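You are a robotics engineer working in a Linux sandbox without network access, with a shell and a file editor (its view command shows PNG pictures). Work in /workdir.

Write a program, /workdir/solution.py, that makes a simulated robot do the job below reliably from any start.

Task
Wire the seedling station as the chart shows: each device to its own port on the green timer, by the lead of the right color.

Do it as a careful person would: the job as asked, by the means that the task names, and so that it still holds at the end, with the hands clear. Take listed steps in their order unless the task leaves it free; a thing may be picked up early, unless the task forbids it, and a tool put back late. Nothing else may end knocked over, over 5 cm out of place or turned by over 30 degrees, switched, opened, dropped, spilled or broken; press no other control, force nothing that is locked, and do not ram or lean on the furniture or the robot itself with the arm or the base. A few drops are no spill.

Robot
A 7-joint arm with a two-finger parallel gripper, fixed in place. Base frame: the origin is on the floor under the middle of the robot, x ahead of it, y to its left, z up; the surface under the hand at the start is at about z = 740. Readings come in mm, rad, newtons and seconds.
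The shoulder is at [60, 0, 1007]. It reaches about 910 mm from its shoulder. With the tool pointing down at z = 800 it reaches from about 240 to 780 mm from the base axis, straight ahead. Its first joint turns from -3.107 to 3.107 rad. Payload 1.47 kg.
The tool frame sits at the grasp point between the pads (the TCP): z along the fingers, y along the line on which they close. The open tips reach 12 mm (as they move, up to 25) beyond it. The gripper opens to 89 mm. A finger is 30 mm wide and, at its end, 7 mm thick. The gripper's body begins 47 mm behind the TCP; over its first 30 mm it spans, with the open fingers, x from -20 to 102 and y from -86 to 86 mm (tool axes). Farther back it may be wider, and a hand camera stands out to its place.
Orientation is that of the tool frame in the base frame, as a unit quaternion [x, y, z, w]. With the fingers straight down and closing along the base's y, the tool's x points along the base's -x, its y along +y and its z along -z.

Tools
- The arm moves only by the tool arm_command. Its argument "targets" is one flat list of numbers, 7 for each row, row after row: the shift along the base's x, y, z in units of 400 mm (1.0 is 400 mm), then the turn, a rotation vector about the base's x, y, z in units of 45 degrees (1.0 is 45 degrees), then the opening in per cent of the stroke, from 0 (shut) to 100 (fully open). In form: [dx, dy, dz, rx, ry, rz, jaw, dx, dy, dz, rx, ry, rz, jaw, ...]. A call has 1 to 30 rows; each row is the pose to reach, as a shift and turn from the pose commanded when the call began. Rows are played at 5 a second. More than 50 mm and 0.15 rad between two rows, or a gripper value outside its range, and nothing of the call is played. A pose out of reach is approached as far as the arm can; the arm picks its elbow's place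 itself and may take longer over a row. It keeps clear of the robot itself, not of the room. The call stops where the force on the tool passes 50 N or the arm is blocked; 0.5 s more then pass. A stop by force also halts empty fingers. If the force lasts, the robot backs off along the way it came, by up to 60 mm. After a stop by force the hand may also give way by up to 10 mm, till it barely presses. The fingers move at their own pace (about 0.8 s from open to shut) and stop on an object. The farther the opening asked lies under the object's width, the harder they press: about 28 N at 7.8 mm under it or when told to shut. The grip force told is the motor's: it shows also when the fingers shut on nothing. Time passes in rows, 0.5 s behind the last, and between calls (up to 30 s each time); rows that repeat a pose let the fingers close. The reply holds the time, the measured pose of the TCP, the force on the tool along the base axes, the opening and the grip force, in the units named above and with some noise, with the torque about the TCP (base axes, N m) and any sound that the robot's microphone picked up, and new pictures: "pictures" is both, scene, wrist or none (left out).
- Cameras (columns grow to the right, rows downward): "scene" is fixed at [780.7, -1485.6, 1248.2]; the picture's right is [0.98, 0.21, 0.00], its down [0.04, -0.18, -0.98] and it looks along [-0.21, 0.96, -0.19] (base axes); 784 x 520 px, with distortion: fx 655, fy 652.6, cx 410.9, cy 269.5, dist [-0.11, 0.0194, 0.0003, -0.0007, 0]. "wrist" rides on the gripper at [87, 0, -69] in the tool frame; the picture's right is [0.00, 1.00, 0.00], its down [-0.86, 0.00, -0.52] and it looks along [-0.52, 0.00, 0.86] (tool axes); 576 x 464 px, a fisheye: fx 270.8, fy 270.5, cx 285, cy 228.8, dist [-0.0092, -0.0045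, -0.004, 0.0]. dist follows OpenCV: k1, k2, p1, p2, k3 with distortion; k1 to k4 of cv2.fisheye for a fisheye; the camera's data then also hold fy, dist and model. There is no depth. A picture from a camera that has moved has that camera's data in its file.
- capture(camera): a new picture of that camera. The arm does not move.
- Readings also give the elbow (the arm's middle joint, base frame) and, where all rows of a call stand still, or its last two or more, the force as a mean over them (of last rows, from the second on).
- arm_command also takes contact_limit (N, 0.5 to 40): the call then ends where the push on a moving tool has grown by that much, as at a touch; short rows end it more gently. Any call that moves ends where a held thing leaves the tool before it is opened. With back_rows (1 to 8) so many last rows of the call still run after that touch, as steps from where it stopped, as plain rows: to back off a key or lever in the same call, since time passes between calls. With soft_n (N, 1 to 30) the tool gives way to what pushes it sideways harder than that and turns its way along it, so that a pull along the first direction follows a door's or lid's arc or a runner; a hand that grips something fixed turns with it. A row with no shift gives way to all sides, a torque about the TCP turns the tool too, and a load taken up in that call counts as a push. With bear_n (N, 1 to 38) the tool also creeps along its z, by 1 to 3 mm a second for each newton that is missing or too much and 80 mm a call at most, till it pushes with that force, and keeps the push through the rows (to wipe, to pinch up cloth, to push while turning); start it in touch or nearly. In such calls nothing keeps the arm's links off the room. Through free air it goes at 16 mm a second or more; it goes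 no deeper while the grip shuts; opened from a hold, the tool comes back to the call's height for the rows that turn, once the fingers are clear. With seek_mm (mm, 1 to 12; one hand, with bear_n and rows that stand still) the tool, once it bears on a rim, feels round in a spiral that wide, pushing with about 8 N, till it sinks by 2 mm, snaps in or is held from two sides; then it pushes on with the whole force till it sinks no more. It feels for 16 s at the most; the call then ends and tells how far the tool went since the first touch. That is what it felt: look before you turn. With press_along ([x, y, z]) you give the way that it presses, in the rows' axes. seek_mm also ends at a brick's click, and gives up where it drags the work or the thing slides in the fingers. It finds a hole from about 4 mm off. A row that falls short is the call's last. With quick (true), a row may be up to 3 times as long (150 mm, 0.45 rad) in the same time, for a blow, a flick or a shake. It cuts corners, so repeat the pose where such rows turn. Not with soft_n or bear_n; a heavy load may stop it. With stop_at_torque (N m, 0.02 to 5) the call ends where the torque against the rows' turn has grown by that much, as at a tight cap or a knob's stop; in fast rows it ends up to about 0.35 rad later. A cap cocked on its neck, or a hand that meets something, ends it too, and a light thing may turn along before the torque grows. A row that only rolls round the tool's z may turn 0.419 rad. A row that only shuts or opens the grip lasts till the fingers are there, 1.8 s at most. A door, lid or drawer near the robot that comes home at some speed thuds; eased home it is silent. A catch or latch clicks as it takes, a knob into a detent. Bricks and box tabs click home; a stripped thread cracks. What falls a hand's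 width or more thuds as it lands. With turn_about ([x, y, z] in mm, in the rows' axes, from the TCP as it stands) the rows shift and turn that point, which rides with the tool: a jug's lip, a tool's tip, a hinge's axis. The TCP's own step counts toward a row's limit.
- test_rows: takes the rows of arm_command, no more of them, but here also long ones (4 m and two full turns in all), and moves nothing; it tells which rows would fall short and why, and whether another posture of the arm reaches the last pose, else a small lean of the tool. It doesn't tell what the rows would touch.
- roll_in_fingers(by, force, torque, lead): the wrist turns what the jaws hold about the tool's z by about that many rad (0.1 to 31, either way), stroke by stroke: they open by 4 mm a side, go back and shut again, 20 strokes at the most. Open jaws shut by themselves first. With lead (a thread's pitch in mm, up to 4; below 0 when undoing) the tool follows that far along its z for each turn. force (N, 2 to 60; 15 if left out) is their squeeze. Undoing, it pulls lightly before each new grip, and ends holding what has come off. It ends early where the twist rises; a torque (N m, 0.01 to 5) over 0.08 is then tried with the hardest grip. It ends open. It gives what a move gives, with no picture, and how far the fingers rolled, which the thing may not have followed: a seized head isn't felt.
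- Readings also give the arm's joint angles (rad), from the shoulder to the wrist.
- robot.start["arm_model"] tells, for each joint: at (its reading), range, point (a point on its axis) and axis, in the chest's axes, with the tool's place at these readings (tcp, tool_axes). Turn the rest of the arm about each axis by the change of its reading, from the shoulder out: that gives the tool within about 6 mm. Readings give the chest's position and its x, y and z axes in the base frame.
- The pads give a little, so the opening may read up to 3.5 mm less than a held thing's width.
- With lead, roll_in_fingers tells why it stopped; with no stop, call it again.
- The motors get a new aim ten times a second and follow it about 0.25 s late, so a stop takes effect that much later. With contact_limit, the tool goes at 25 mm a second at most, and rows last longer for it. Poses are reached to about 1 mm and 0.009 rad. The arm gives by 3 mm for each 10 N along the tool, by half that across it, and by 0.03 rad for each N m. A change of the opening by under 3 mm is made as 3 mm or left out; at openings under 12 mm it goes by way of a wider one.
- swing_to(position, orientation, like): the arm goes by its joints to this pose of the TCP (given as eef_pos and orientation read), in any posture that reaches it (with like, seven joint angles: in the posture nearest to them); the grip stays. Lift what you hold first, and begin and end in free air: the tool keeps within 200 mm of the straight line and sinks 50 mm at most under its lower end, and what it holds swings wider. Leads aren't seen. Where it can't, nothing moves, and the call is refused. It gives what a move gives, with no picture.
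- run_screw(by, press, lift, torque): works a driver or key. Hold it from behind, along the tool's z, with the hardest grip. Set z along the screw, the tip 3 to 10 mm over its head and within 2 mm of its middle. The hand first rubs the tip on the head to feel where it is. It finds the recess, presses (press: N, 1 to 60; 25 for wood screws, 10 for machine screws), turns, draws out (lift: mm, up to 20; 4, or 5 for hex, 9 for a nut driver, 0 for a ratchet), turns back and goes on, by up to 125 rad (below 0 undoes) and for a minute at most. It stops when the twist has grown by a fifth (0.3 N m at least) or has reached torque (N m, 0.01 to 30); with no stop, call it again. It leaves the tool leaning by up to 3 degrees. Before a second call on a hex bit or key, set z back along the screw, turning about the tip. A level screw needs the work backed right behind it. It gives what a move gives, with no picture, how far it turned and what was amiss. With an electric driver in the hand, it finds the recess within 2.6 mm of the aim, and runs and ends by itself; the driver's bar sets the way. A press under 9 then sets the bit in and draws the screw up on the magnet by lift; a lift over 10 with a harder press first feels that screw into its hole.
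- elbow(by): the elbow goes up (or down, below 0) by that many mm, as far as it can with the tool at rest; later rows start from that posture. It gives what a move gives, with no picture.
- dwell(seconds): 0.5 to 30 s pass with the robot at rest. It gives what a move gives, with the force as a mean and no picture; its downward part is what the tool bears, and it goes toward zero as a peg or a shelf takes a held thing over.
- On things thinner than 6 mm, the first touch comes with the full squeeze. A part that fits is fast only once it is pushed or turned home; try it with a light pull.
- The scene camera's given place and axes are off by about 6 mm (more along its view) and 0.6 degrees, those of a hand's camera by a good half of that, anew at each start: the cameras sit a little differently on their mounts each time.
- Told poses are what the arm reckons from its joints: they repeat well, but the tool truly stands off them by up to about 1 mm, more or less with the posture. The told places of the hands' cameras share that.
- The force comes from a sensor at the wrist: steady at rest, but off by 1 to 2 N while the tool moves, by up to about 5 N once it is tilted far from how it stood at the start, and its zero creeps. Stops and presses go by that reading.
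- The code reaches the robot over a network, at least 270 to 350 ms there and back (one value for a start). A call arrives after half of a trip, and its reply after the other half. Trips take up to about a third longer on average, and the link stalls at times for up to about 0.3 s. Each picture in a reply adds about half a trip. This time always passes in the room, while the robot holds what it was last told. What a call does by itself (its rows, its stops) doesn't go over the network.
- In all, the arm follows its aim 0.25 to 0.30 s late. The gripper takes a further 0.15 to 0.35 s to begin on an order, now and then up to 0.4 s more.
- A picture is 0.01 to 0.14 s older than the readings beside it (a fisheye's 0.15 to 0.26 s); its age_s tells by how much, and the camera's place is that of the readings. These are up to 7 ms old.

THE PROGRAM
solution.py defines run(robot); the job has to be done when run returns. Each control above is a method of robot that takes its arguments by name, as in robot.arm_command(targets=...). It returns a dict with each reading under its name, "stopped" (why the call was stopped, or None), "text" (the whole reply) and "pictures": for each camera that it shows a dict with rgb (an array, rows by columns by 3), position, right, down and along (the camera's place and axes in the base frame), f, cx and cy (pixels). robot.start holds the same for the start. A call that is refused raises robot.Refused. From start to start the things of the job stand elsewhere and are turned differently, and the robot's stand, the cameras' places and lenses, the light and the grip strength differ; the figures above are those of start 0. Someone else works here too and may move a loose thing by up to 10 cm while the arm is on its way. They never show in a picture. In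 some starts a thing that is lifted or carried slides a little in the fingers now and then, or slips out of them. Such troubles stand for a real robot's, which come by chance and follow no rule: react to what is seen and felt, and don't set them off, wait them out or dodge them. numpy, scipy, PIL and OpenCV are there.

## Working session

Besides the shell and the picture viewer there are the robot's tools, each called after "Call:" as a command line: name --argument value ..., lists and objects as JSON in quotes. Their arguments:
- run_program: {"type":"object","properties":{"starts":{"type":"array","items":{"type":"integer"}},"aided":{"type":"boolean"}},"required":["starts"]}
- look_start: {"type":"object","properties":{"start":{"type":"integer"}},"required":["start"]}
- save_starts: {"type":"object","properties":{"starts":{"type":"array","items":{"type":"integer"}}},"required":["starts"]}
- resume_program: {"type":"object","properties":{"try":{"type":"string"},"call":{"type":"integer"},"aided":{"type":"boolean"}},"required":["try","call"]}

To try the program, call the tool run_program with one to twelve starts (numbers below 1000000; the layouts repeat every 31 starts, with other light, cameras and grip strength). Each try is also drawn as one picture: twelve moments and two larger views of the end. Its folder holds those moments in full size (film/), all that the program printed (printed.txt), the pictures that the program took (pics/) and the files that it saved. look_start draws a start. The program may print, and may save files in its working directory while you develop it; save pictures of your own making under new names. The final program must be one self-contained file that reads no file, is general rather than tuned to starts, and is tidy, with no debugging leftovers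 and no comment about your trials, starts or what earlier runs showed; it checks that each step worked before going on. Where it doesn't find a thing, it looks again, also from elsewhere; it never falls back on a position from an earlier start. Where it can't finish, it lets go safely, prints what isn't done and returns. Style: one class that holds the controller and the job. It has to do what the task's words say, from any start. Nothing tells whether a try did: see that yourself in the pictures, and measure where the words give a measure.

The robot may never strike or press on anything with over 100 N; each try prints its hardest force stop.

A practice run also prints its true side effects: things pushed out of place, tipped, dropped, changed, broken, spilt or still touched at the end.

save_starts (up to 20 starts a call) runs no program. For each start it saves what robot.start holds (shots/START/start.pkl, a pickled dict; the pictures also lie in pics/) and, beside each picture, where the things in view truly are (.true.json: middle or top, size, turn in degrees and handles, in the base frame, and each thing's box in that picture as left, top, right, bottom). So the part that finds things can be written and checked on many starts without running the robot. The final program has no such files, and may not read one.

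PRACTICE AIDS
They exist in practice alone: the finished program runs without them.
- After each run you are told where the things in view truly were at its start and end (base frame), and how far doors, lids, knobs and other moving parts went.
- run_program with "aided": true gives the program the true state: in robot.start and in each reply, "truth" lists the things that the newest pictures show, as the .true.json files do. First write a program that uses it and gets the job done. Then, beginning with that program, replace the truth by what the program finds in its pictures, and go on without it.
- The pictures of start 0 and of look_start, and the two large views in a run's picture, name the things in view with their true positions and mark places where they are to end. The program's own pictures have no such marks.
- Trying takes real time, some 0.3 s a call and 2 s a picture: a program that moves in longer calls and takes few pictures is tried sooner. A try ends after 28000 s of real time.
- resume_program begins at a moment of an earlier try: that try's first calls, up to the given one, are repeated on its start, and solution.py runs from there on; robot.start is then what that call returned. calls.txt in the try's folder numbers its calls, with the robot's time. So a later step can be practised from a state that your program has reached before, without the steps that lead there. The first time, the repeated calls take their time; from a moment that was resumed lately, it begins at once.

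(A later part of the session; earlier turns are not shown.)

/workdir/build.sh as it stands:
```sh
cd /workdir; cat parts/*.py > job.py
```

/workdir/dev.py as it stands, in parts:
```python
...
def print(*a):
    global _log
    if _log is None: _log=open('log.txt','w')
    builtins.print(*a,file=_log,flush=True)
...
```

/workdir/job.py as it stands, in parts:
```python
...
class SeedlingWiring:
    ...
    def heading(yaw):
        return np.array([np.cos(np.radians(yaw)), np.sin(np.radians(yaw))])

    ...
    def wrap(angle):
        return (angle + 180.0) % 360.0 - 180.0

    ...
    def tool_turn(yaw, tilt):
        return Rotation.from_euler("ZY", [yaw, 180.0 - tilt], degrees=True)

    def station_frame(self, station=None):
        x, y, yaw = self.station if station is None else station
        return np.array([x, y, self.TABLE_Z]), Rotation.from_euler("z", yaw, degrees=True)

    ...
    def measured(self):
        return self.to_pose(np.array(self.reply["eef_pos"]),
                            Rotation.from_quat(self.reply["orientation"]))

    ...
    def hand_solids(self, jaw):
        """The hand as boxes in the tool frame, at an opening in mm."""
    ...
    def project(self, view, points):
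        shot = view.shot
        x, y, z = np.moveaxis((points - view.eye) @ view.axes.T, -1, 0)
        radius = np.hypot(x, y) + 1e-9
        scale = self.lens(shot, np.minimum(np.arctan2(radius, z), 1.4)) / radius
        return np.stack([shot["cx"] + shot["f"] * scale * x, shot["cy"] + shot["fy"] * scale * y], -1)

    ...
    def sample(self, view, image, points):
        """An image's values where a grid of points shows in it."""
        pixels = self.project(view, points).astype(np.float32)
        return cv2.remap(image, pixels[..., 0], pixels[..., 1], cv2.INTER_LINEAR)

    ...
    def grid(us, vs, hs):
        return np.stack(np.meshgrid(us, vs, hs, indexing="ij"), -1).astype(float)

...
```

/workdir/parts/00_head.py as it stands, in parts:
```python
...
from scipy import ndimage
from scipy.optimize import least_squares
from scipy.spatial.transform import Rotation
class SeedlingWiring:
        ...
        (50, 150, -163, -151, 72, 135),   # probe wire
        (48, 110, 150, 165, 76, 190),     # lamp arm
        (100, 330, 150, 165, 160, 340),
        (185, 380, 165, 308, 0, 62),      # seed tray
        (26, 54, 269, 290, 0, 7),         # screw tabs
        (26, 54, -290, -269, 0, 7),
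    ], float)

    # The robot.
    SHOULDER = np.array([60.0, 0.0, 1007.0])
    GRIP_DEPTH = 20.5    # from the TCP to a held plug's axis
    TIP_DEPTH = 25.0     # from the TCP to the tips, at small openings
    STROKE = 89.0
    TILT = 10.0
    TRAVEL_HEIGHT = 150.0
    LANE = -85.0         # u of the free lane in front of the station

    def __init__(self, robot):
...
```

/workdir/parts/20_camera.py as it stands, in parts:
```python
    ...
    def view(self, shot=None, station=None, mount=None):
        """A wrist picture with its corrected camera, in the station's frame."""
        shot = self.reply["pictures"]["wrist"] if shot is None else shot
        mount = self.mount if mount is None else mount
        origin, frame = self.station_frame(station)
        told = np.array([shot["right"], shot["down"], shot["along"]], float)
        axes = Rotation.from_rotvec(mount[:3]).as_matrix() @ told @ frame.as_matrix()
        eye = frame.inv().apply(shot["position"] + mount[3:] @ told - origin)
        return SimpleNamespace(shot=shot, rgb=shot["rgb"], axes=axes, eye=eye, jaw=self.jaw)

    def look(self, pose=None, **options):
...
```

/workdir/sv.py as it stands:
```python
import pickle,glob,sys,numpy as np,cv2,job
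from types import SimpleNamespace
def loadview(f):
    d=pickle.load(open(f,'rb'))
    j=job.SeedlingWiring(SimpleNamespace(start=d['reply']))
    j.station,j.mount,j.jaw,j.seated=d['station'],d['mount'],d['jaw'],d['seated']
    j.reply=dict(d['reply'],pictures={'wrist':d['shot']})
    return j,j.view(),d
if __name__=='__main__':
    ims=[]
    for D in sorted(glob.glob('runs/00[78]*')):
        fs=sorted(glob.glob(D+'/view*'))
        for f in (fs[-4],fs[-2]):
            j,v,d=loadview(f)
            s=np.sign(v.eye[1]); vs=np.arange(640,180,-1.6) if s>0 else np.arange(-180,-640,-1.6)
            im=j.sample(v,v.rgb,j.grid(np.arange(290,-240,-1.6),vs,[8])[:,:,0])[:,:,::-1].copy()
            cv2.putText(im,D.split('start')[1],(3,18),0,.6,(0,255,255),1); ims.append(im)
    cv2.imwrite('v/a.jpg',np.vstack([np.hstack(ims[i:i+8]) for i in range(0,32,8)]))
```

View /workdir/v/a.jpg

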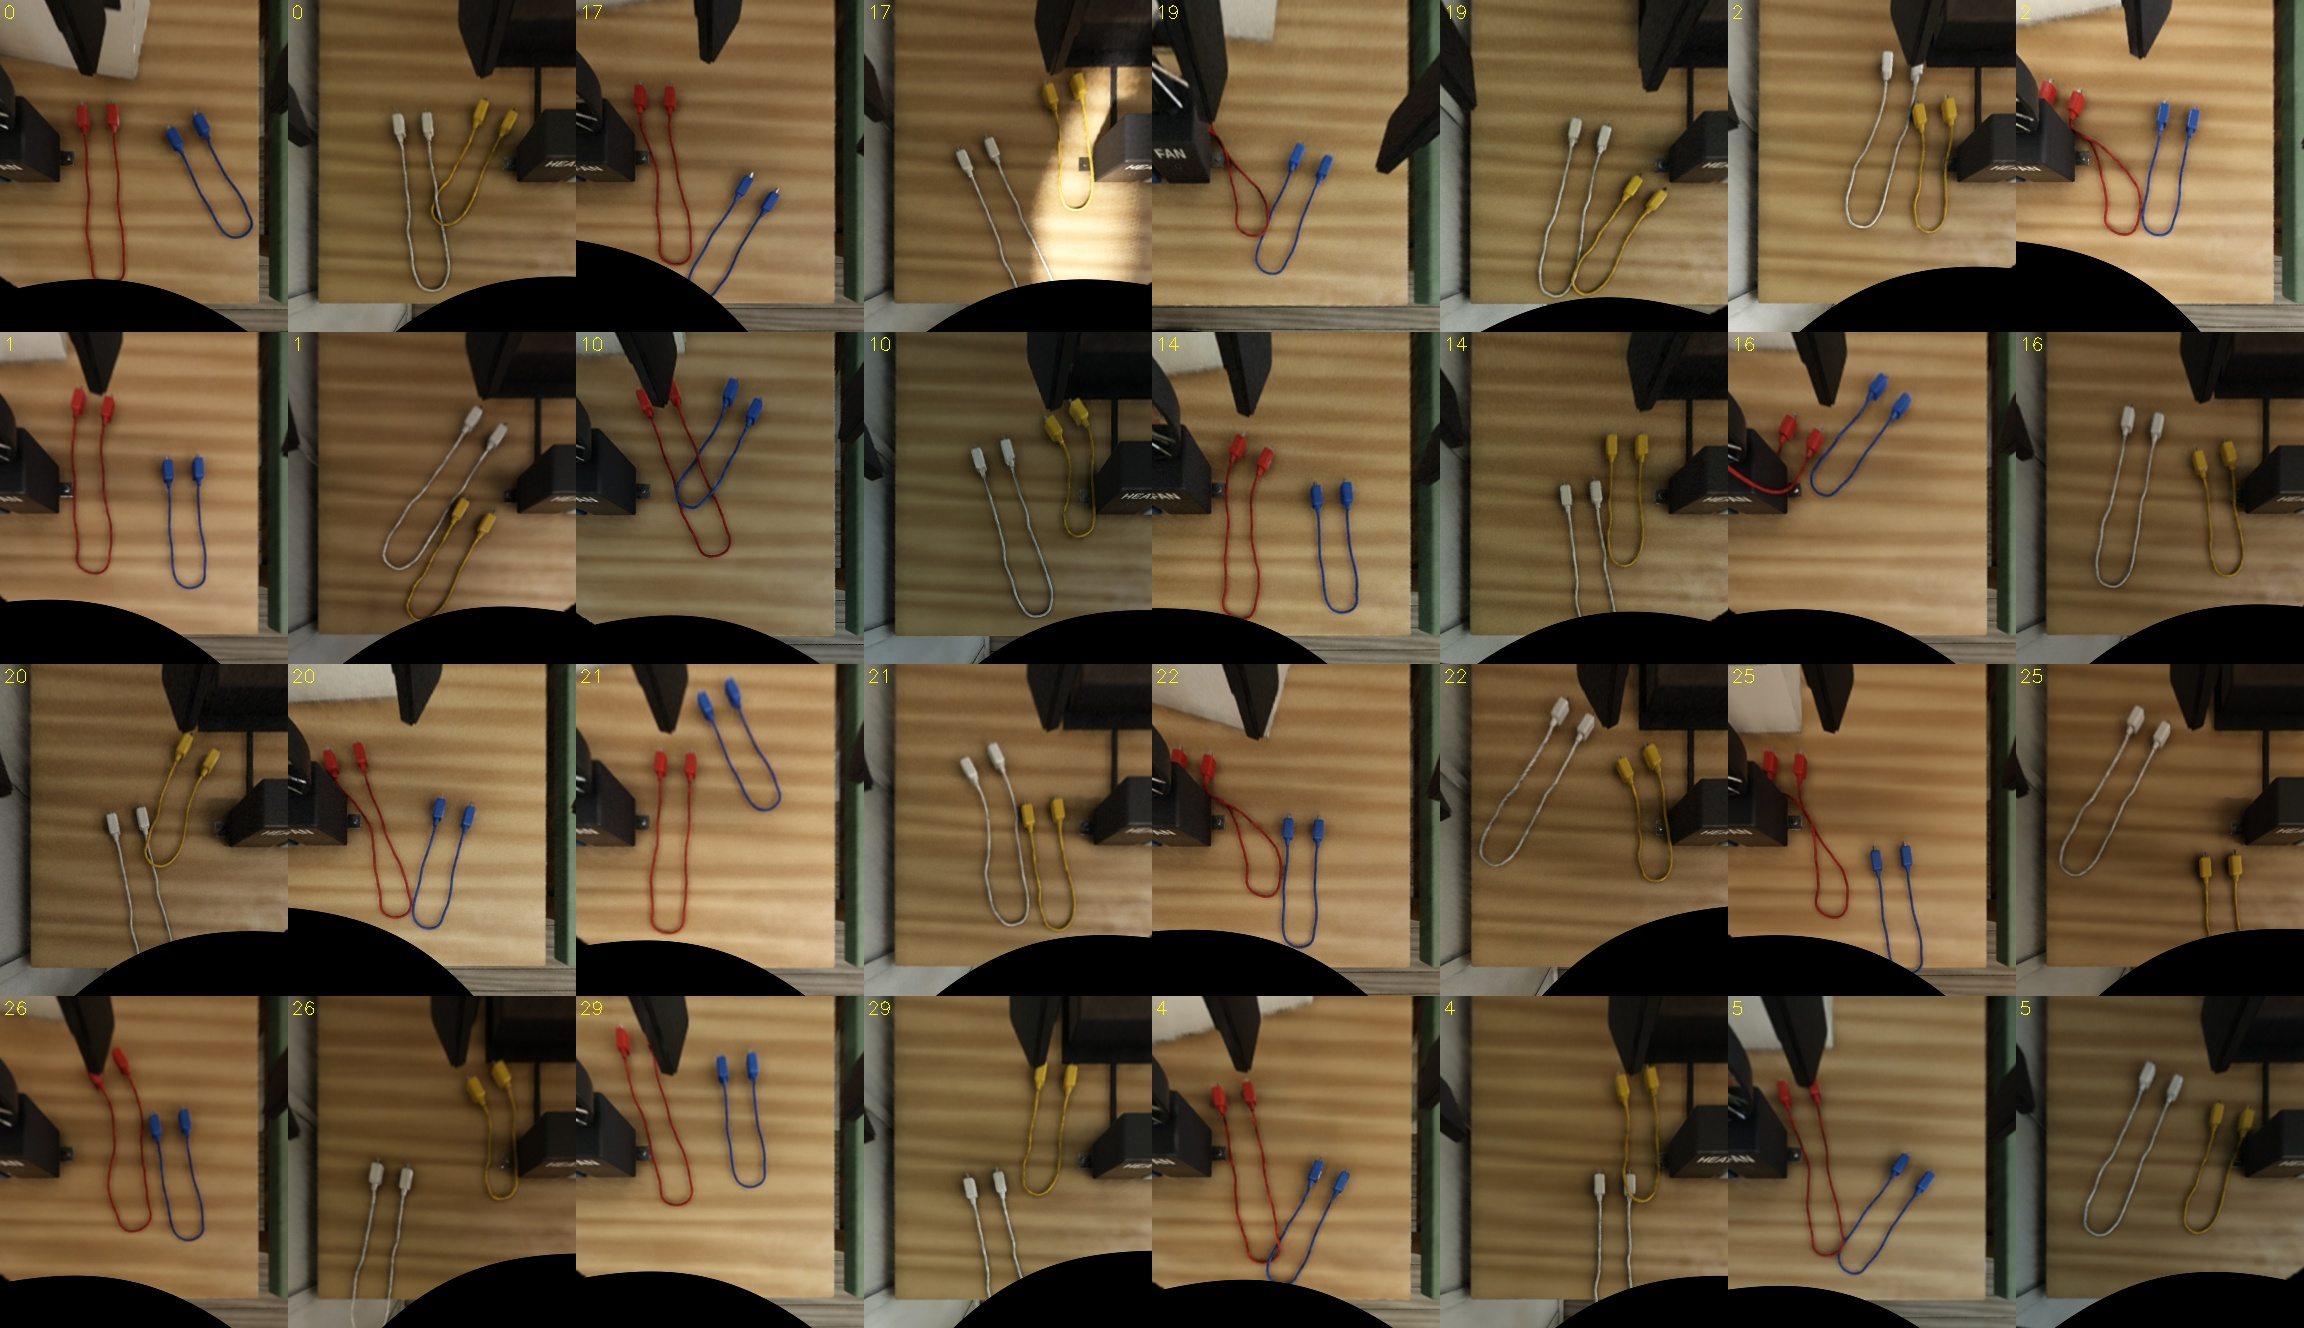

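View /workdir/start0/pics/000_scene.png

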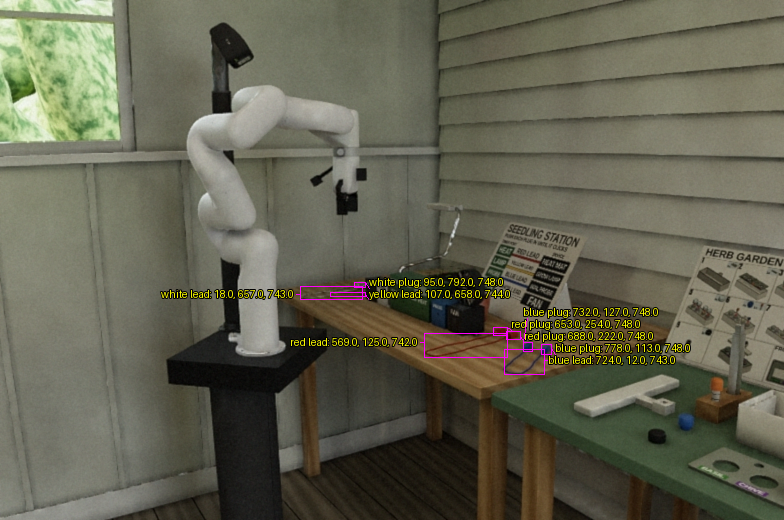

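```bash
cd /workdir && cat > cs.py <<'E'
import glob,numpy as np,cv2
from sv import loadview
np.set_printoptions(precision=2,suppress=True,linewidth=200)
def truth(j,d,kind='plug'):
    o,fr=j.station_frame(); out=[]
    for t in d['truth'] or []:
        if t['name'].endswith(kind):
            p=fr.inv().apply(np.array(t.get('centre',t.get('center')))-o); out.append((t['name'].split()[0],p,j.wrap(t['yaw']+90-j.station[2])))
    return out
if __name__=='__main__':
  R={c:[] for c in ['red','blue','yellow','white']}
  first=True
  for D in sorted(glob.glob('runs/00[78]*')):
    for f in sorted(glob.glob(D+'/view*'))[-4:]:
        j,v,d=loadview(f)
        if first: print(d['truth'][:4]); first=False
        for c,p,y in truth(j,d):
            px=j.project(v,p)
            if not(10<px[0]<566 and 10<px[1]<454): continue
            col=np.median(j.sample(v,v.rgb,j.grid(p[0]+np.arange(-4,5),p[1]+np.arange(-4,5),[8])[:,:,0]).reshape(-1,3),0)
            bg=np.median(j.sample(v,v.rgb,j.grid(p[0]+np.arange(-30,31),p[1]+np.arange(-30,31),[8])[:,:,0]).reshape(-1,3),0)
            dd=np.log(col+8)-np.log(bg+8)
            R[c].append((D[-2:],col,bg,dd))
  for c in R:
    print(c)
    A=np.array([r[3] for r in R[c]]); F=np.c_[A[:,0]-A[:,1],A[:,1]-A[:,2],A.mean(1),A]
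    for q in (0,5,15,50,85,95,100): print(q,np.percentile(F,q,axis=0))
    for r in R[c][::9]: print('   ',*r)
E
python cs.py
```

```text
[{'name': 'red lead', 'centre': [569.0, 125.0, 742.0], 'corners': [[673.0, 205.0, 748.0], [637.0, 237.0, 748.0], [481.0, 56.0, 742.0], [510.0, 28.0, 742.0]], 'top_z': 748.0}, {'name': 'red plug', 'centre': [653.0, 254.0, 748.0], 'size': [16.0, 16.0, 52.0], 'yaw': -42.0, 'tilt': 90, 'foot_top_z': [740.0, 756.0]}, {'name': 'red plug', 'centre': [688.0, 222.0, 748.0], 'size': [16.0, 16.0, 52.0], 'yaw': -42.0, 'tilt': 90, 'foot_top_z': [740.0, 756.0]}, {'name': 'yellow lead', 'centre': [107.0, 658.0, 744.0], 'corners': [[181.0, 706.0, 748.0], [33.0, 656.0, 745.0], [44.0, 623.0, 747.0], [199.0, 666.0, 748.0]], 'top_z': 748.0}]
red
0 [-0.37 -0.4  -0.78 -0.73 -1.17 -0.95]
5 [-0.03 -0.31 -0.51 -0.24 -0.85 -0.58]
15 [ 0.08 -0.26 -0.42  0.   -0.77 -0.52]
50 [ 0.73 -0.21 -0.24  0.13 -0.53 -0.31]
85 [ 0.87 -0.02  0.01  0.26 -0.01  0.  ]
95 [0.91 0.   0.16 0.4  0.08 0.13]
100 [0.95 0.03 0.37 0.49 0.29 0.42]
    t0 [117.  30.  24.] [88. 53. 28.] [ 0.26 -0.47 -0.12]
    19 [35. 31. 24.] [35. 32. 25.] [ 0.   -0.03 -0.03]
    t1 [21. 17. 13.] [22. 17. 13.] [-0.03  0.    0.  ]
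    14 [117.  31.  25.] [105.  65.  40.] [ 0.1  -0.63 -0.37]
    21 [154.  39.  32.] [135.  93.  58.] [ 0.12 -0.76 -0.5 ]
    25 [135.  35.  25.] [107.  32.  21.] [0.22 0.07 0.13]
    t4 [164.  44.  32.] [142.  89.  53.] [ 0.14 -0.62 -0.42]
blue
0 [-0.89 -0.95 -0.79 -1.54 -0.78 -0.05]
5 [-0.84 -0.93 -0.49 -1.3  -0.52  0.33]
15 [-0.81 -0.9  -0.37 -1.16 -0.4   0.45]
50 [-0.76 -0.85 -0.26 -1.06 -0.29  0.55]
85 [-0.72 -0.8  -0.19 -0.98 -0.22  0.64]
95 [-0.7  -0.76 -0.14 -0.95 -0.18  0.68]
100 [-0.64 -0.7  -0.12 -0.84 -0.13  0.76]
    t0 [24. 48. 96.] [87. 64. 48.] [-1.09 -0.25  0.62]
    19 [ 37.  72. 135.] [136. 111.  82.] [-1.16 -0.4   0.46]
    t1 [ 32.  59. 115.] [106.  77.  62.] [-1.05 -0.24  0.56]
    14 [ 23.  49. 100.] [104.  83.  59.] [-1.28 -0.47  0.48]
    21 [ 39.  74. 137.] [138. 105.  80.] [-1.13 -0.32  0.5 ]
    25 [ 42.  66. 114.] [127.  93.  65.] [-0.99 -0.31  0.51]
    29 [ 37.  69. 128.] [121.  95.  68.] [-1.05 -0.29  0.58]
    t5 [ 35.  68. 132.] [108.  90.  73.] [-0.99 -0.25  0.55]
yellow
0 [-0.15 -0.51 -0.81 -1.08 -0.93 -0.42]
5 [-0.06  0.03 -0.08 -0.04 -0.04 -0.31]
15 [-0.05  0.47  0.12  0.29  0.32 -0.23]
50 [-0.03  0.57  0.23  0.4   0.41 -0.12]
85 [-0.01  0.6   0.33  0.5   0.54 -0.02]
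95 [-0.    0.63  0.42  0.56  0.59  0.16]
100 [0.19 1.01 1.01 1.48 1.29 0.31]
    t0 [144. 110.  27.] [92. 68. 33.] [ 0.42  0.44 -0.16]
    19 [170. 142.  37.] [100.  79.  39.] [ 0.5   0.54 -0.04]
    t1 [151. 116.  32.] [101.  74.  40.] [ 0.38  0.41 -0.18]
    16 [135. 106.  28.] [87. 65. 33.] [ 0.41  0.45 -0.13]
    21 [177. 140.  38.] [121.  93.  49.] [ 0.36  0.38 -0.21]
    25 [140. 103.  25.] [99. 70. 33.] [ 0.32  0.35 -0.22]
    t4 [138. 107.  25.] [82. 59. 26.] [ 0.48  0.54 -0.03]
white
0 [-0.25 -0.43 -1.   -1.2  -1.02 -0.77]
5 [-0.25 -0.42  0.58  0.35  0.55  0.86]
15 [-0.23 -0.41  0.64  0.38  0.59  0.94]
50 [-0.22 -0.37  0.71  0.44  0.66  1.03]
85 [-0.2  -0.34  0.79  0.51  0.74  1.13]
95 [-0.18 -0.32  0.83  0.54  0.77  1.18]
100 [-0.16 -0.25  0.97  0.71  0.92  1.27]
    t0 [150. 145. 123.] [94. 71. 39.] [0.44 0.66 1.03]
    19 [163. 165. 146.] [105.  85.  51.] [0.41 0.62 0.96]
    t1 [152. 143. 134.] [91. 66. 40.] [0.48 0.71 1.08]
    14 [132. 133. 114.] [81. 62. 32.] [0.45 0.7  1.12]
    21 [169. 164. 150.] [115.  91.  57.] [0.36 0.55 0.89]
    25 [147. 136. 118.] [101.  74.  43.] [0.35 0.56 0.9 ]
    29 [153. 154. 140.] [93. 75. 45.] [0.47 0.67 1.03]
    t5 [124. 126. 117.] [79. 62. 39.] [0.42 0.65 0.98]
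```

```bash
cd /workdir && python - <<'E'
import re
p='parts/20_camera.py'; s=open(p).read()
s=s.replace("""        return SimpleNamespace(shot=shot, rgb=shot["rgb"], axes=axes, eye=eye, jaw=self.jaw)
""","""        return SimpleNamespace(shot=shot, rgb=shot["rgb"], axes=axes, eye=eye)
""")
open(p,'w').write(s)
E
cat > parts/40_leads.py <<'E'
    # ------------------------------------------------------------------ seeing the leads

    @staticmethod
    def behind(eye, points, boxes):
        """Which points are hidden from the eye by one of the boxes."""
        way = (points - eye)[..., None, :] + 1e-9
        low, high = (boxes[:, 0::2] - eye) / way, (boxes[:, 1::2] - eye) / way
        enter, leave = np.minimum(low, high).max(-1), np.maximum(low, high).min(-1)
        return ((enter < leave) & (leave > 0) & (enter < 1)).any(-1)

    def in_sight(self, view, points):
        """Which points show well in the picture that was just taken."""
        pose = self.measured()
        turn = self.tool_turn(*pose[3:]).as_matrix()
        eye, local = ((p - pose[:3]) @ turn + [0, 0, self.GRIP_DEPTH] for p in (view.eye, points))
        fingers = self.hand_solids(self.reply["opening"])
        fingers = fingers[fingers[:, 1] < 50]
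        plugs = [(-43, 0, self.SOCKETS[name] - 9, self.SOCKETS[name] + 9, 31, 49) for name in self.seated]
        pixels, way = self.project(view, points), view.eye - points
        return ((pixels > 2).all(-1) & (pixels < np.array(view.rgb.shape[1::-1]) - 3).all(-1)
                & (np.linalg.norm(way, axis=-1) < np.minimum(480, 2.2 * way[..., 2]))
                & ~self.behind(eye, local, fingers)
                & ~self.behind(view.eye, points, np.vstack([self.SOLIDS, *plugs])))

    def map_table(self, view):
        """The table from above, a pixel to the mm: what is seen, and where each lead's colour is."""
        u0, u1, v0, v1 = self.BENCH
        points = self.grid(np.arange(u0, u1), np.arange(v0, v1), [self.CORD_RADIUS])[:, :, 0]
        seen = cv2.resize(self.in_sight(view, points[1::3, 1::3]).astype(np.uint8),
                          points.shape[1::-1], interpolation=cv2.INTER_NEAREST) > 0
        rgb = self.sample(view, view.rgb, points)
        rgb[~seen] = np.median(rgb[seen], axis=0) if seen.any() else 0
        wood = cv2.medianBlur(rgb, 71)
        smooth = cv2.GaussianBlur(rgb.astype(np.float32), (0, 0), 0.7)
        r, g, b = np.log((smooth + 8) / (wood + np.float32(8))).transpose(2, 0, 1)
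        above = self.above
        colours = {"red": above(r - g, 0.33, 0.05),
                   "blue": above(b - r, 0.7, 0.1) * above(-r, 0.2, 0.05),
                   "yellow": above(g - b, 0.24, 0.035) * above(g, -0.45, 0.05),
                   "white": above(b - r, 0.2, 0.035) * above(b, 0.25, 0.06) * above(r, -0.3, 0.05)}
        return SimpleNamespace(eye=view.eye, seen=seen, points=points[..., :2], rgb=rgb,
                               colours={name: mask * seen for name, mask in colours.items()})

    def outline(self, eye, plug, points):
        """How far points of the table's map lie outside a plug (u, v, yaw) as the eye sees it."""
        along = self.heading(plug[2])
        axes = np.array([along, [-along[1], along[0]]])
        local, local_eye = (points - plug[:2]) @ axes.T, axes @ (eye[:2] - plug[:2])
        distance = np.inf
        for back, front, half, heights in self.PLUG_SHAPE:
            for height in heights:
                share = (height - self.CORD_RADIUS) / (eye[2] - self.CORD_RADIUS)
                x, y = np.moveaxis(local + share * (local_eye - local), -1, 0)
                distance = np.minimum(distance, np.maximum(np.maximum(back - x, x - front), abs(y) - half))
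        return distance

    def fit_plug(self, table, colour, cell):
        """Fits a plug's outline to the colour round a cell of the map: (u, v, yaw) and its match."""
        window = tuple(slice(max(0, i - 48), i + 49) for i in cell)
        mask, seen, points = table.colours[colour][window], table.seen[window], table.points[window]
        middle = table.points[tuple(cell)]
        middle = middle + (table.eye[:2] - middle) * 6 / table.eye[2]

        def match(plug):
            distance = self.outline(table.eye, plug, points)
            inside, near = self.above(-distance, 0, 0.35), self.above(-distance, -5, 0.5) * seen
            common = (inside * mask).sum()
            return common / (inside.sum() + (near * mask).sum() - common)

        starts = [np.r_[middle + shift * self.heading(yaw), yaw]
                  for yaw in range(0, 360, 15) for shift in (-5, 0, 5)]
        starts.sort(key=match, reverse=True)
        other_way = next(start for start in starts if abs(self.wrap(start[2] - starts[0][2])) > 120)
        fits = [minimize(lambda plug: -match(plug), start, method="Nelder-Mead",
                         options={"initial_simplex": start + np.vstack([np.zeros(3), np.diag([2, 2, 7])]),
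                                  "xatol": 0.2, "fatol": 0.002}) for start in (starts[0], other_way)]
        best, second = sorted(fits, key=lambda fit: fit.fun)
        return SimpleNamespace(place=best.x, match=-best.fun, lead=second.fun - best.fun)

    def find_plugs(self, table, colour):
        """The loose plugs of a colour, the best match first."""
        fill = cv2.GaussianBlur(table.colours[colour].astype(np.float32), (0, 0), 6)
        cells = np.argwhere((fill > 0.5) & (fill == ndimage.maximum_filter(fill, 21)))
        cells = sorted(cells, key=lambda cell: -fill[tuple(cell)])[:6]
        plugs = []
        for plug in sorted((self.fit_plug(table, colour, cell) for cell in cells), key=lambda p: -p.match):
            if plug.match > 0.5 and all(np.hypot(*(plug.place - p.place)[:2]) > 14 for p in plugs):
                plugs.append(plug)
        return plugs

E
python - <<'E'
p='/workdir/parts/00_head.py'; s=open(p).read()
s=s.replace("import least_squares","import least_squares, minimize")
s=s.replace("""    # The robot.
""","""    # A lead. Its plug's body, sleeve and first bit of cord as (back, front, half width, heights).
    CORD_RADIUS = 2.0
    PLUG_SHAPE = ((-15, 15, 8, (0, 4, 8, 12, 16)), (-26, -15, 4, (6, 10)), (-36, -26, 2, (7,)))

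    # The robot.
""")
open(p,'w').write(s)
E
sh build.sh; cat > tp.py <<'E'
import glob,numpy as np,cv2,time,sys
from sv import loadview
from cs import truth
COL={'red':(0,0,255),'blue':(255,80,0),'yellow':(0,255,255),'white':(255,255,255)}
def draw(j,T,plugs=(),crop=True):
    im=(T.rgb[:,:,::-1]*0.0).astype(np.float32); im[T.seen]=50
    for c,m in T.colours.items(): im=im*(1-m[...,None])+m[...,None]*np.array(COL[c])
    im=im.astype(np.uint8); raw=T.rgb[:,:,::-1].copy()
    for p in plugs:
        d=j.outline(T.eye,p.place,T.points); im[abs(d)<.5]=(0,255,0)
    both=[x[::-1,::-1] for x in (raw,im)]
    return both
if __name__=='__main__':
  res=[];ims=[];t0=time.time()
  for D in sorted(glob.glob('runs/00[78]*')):
    for k,f in enumerate(sorted(glob.glob(D+'/view*'))[-4:]):
        j,v,d=loadview(f); T=j.map_table(v); tr=truth(j,d); allp=[]
        for c in j.CHART:
            P=j.find_plugs(T,c); allp+=P; used=set()
            for p in P:
                cand=[(np.hypot(*(t[1][:2]-p.place[:2])),i) for i,t in enumerate(tr) if t[0]==c]
                if cand and min(cand)[0]<15:
                    t=tr[min(cand)[1]]; used.add(min(cand)[1]); e=p.place[:2]-t[1][:2]; a=j.heading(t[2])
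                    r=[e@a,e@[-a[1],a[0]],j.wrap(p.place[2]-t[2]),p.match,p.lead]; res.append(r)
                    if abs(r[0])>3 or abs(r[1])>3 or abs(r[2])>8 or p.match<.7: print('BAD',f,c,np.round(r,2),t[1].round())
                else: print('FALSE',f,c,p.place.round(),round(p.match,2))
            for i,t in enumerate(tr):
                if t[0]==c and i not in used and j.in_sight(v,t[1][None])[0]: print('MISS',f,c,t[1].round())
        if k%2==0:
            s=slice(0,400) if v.eye[1]>0 else slice(-400,None)
            im=draw(j,T,allp)[1][:,s].copy(); cv2.putText(im,D.split('start')[1],(3,18),0,.6,(0,255,255),1); ims.append(cv2.resize(im,None,fx=.7,fy=.7,interpolation=cv2.INTER_AREA))
  res=np.array(res); print(len(res),time.time()-t0)
  for q in (0,5,50,95,100): print(q,np.percentile(res,q,axis=0))
  cv2.imwrite('v/a.jpg',np.vstack([np.hstack(ims[i:i+8]) for i in range(0,32,8)]))
E
python tp.py
```

```text
FALSE runs/007_start0/view_007.pkl yellow [  68. -484.  215.] 0.7
FALSE runs/007_start0/view_007.pkl white [ 204. -276.   46.] 0.68
BAD runs/007_start0/view_008.pkl red [-2.99 -2.13  0.61  0.6   0.  ] [ 101. -311.    8.]
FALSE runs/007_start0/view_008.pkl yellow [  62. -486.  209.] 0.55
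FALSE runs/007_start0/view_008.pkl white [ 199. -316.   13.] 0.51
BAD runs/007_start0/view_011.pkl yellow [ 3.29  0.55 -0.01  0.77  0.01] [ 93. 290.   8.]
FALSE runs/007_start0/view_011.pkl yellow [ 94. 339. 174.] 0.61
MISS runs/007_start0/view_011.pkl yellow [109. 334.   8.]
BAD runs/007_start0/view_011.pkl white [ 4.39 -0.5  -1.71  0.85  0.03] [ 89. 418.   8.]
BAD runs/007_start0/view_011.pkl white [ 4.54 -0.44  1.84  0.83  0.03] [ 87. 464.   8.]
BAD runs/007_start17/view_008.pkl red [  -3.86   -0.33 -173.1     0.74    0.  ] [ 131. -330.    8.]
FALSE runs/007_start17/view_010.pkl white [ 91. 269. 347.] 0.59
FALSE runs/007_start17/view_010.pkl white [147. 270.  26.] 0.54
FALSE runs/007_start17/view_011.pkl white [122. 259. 357.] 0.62
FALSE runs/007_start17/view_011.pkl white [ 81. 269. 154.] 0.54
BAD runs/007_start19/view_011.pkl yellow [-0.18  0.64 -0.28  0.69  0.04] [-30. 296.   8.]
BAD runs/007_start2/view_008.pkl yellow [ -6.87  -0.42 164.35   0.69   0.01] [115. 287.   8.]
BAD runs/007_start2/view_008.pkl white [ -5.05   1.79 178.76   0.54   0.  ] [184. 338.   8.]
MISS runs/007_start2/view_010.pkl red [ 140. -232.    8.]
FALSE runs/007_start2/view_010.pkl yellow [ 118. -438.  198.] 0.71
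FALSE runs/007_start2/view_010.pkl white [ 306. -319.  185.] 0.7
FALSE runs/007_start2/view_010.pkl white [ 277. -225.  305.] 0.52
FALSE runs/008_start1/view_007.pkl yellow [  64. -471.  193.] 0.54
FALSE runs/008_start1/view_007.pkl white [ 266. -256.  266.] 0.71
FALSE runs/008_start1/view_008.pkl yellow [  56. -470.  185.] 0.53
FALSE runs/008_start10/view_007.pkl red [ 176. -342.   18.] 0.58
MISS runs/008_start10/view_007.pkl red [ 195. -335.    8.]
BAD runs/008_start10/view_007.pkl blue [-3.01 -0.85  2.01  0.78  0.03] [ 195. -427.    8.]
FALSE runs/008_start10/view_007.pkl white [ 296. -345.   10.] 0.69
BAD runs/008_start10/view_010.pkl yellow [-2.53  0.09 -4.41  0.65  0.01] [162. 297.   8.]
FALSE runs/008_start14/view_007.pkl yellow [  15. -466.  199.] 0.62
FALSE runs/008_start14/view_007.pkl white [ 249. -250.  287.] 0.73
FALSE runs/008_start14/view_008.pkl yellow [  12. -465.  191.] 0.61
BAD runs/008_start16/view_008.pkl red [-11.35  -1.57   7.91   0.56   0.02] [ 136. -276.    8.]
BAD runs/008_start16/view_011.pkl yellow [-6.61 -1.08 -6.7   0.61  0.03] [ 95. 301.   8.]
BAD runs/008_start20/view_011.pkl red [   0.25   -3.83 -169.98    0.53    0.02] [ 132. -249.    8.]
BAD runs/008_start21/view_008.pkl red [-3.17 -2.28 -0.08  0.8   0.01] [ 127. -362.    8.]
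BAD runs/008_start21/view_008.pkl blue [-10.13   0.6  172.53   0.54   0.01] [ 223. -385.    8.]
BAD runs/008_start21/view_010.pkl white [-0.24 -3.1   0.49  0.83  0.05] [120. 474.   8.]
BAD runs/008_start21/view_010.pkl white [ 1.21 -3.38 -2.49  0.8   0.04] [141. 431.   8.]
MISS runs/008_start22/view_007.pkl red [ 134. -224.    8.]
FALSE runs/008_start22/view_007.pkl white [ 300. -392.   -5.] 0.64
FALSE runs/008_start22/view_007.pkl white [ 206. -309.  165.] 0.61
FALSE runs/008_start22/view_007.pkl white [ 291. -262.   33.] 0.6
FALSE runs/008_start22/view_008.pkl yellow [  12. -419.  190.] 0.6
FALSE runs/008_start22/view_008.pkl white [ 212. -346.    3.] 0.57
FALSE runs/008_start22/view_008.pkl white [ 226. -367.  247.] 0.5
BAD runs/008_start25/view_007.pkl red [  -2.81   -0.64 -174.92    0.76    0.  ] [ 131. -248.    8.]
BAD runs/008_start25/view_008.pkl red [   3.12   -3.39 -151.26    0.66    0.02] [ 131. -248.    8.]
BAD runs/008_start25/view_008.pkl red [ -10.14    2.91 -157.54    0.5     0.02] [ 126. -296.    8.]
FALSE runs/008_start25/view_008.pkl white [ 195. -233.  248.] 0.58
FALSE runs/008_start25/view_011.pkl blue [-188.   27.  206.] 0.52
FALSE runs/008_start26/view_007.pkl yellow [  73. -452.  202.] 0.63
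BAD runs/008_start26/view_008.pkl red [-3.17 -1.01 -2.16  0.75  0.02] [ 187. -371.    8.]
BAD runs/008_start26/view_008.pkl red [ -5.82  -2.92 170.33   0.73   0.02] [ 163. -329.    8.]
FALSE runs/008_start26/view_008.pkl yellow [  82. -452.    2.] 0.63
FALSE runs/008_start26/view_011.pkl blue [-159.   20.   58.] 0.54
BAD runs/008_start29/view_008.pkl blue [ -4.09   0.23 172.55   0.74   0.01] [ 172. -413.    8.]
BAD runs/008_start29/view_010.pkl yellow [-14.28   0.66   0.6    0.64   0.03] [165. 358.   8.]
FALSE runs/008_start29/view_011.pkl yellow [140. 363.  -3.] 0.52
FALSE runs/008_start4/view_007.pkl white [ 305. -430.  172.] 0.7
FALSE runs/008_start4/view_007.pkl white [ 287. -358.  188.] 0.67
FALSE runs/008_start4/view_007.pkl white [ 243. -240.  277.] 0.62
BAD runs/008_start4/view_010.pkl yellow [-3.11  0.61 -0.37  0.78  0.05] [143. 349.   8.]
BAD runs/008_start4/view_010.pkl white [ 0.67 -0.37 -3.42  0.69  0.06] [-12. 337.   8.]
BAD runs/008_start4/view_011.pkl yellow [-0.01  0.85  2.4   0.68  0.01] [143. 349.   8.]
BAD runs/008_start5/view_007.pkl red [-3.02 -1.33  1.76  0.8   0.03] [ 135. -268.    8.]
FALSE runs/008_start5/view_007.pkl white [ 225. -218.  236.] 0.66
FALSE runs/008_start5/view_007.pkl white [ 282. -340.  187.] 0.56
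FALSE runs/008_start5/view_008.pkl red [ 119. -273.   17.] 0.6
MISS runs/008_start5/view_008.pkl red [ 135. -268.    8.]
FALSE runs/008_start5/view_008.pkl white [ 219. -335.  157.] 0.57
BAD runs/008_start5/view_011.pkl yellow [ -0.74  -1.27 165.15   0.69   0.02] [ 90. 274.   8.]
220 86.50200819969177
0 [ -14.28   -3.83 -174.92    0.5     0.  ]
5 [-3.17 -2.08 -3.57  0.68  0.01]
50 [-0.36 -0.45 -0.15  0.79  0.04]
95 [1.93 0.96 2.45 0.85 0.09]
100 [  4.54   2.91 178.76   0.86   0.11]
```

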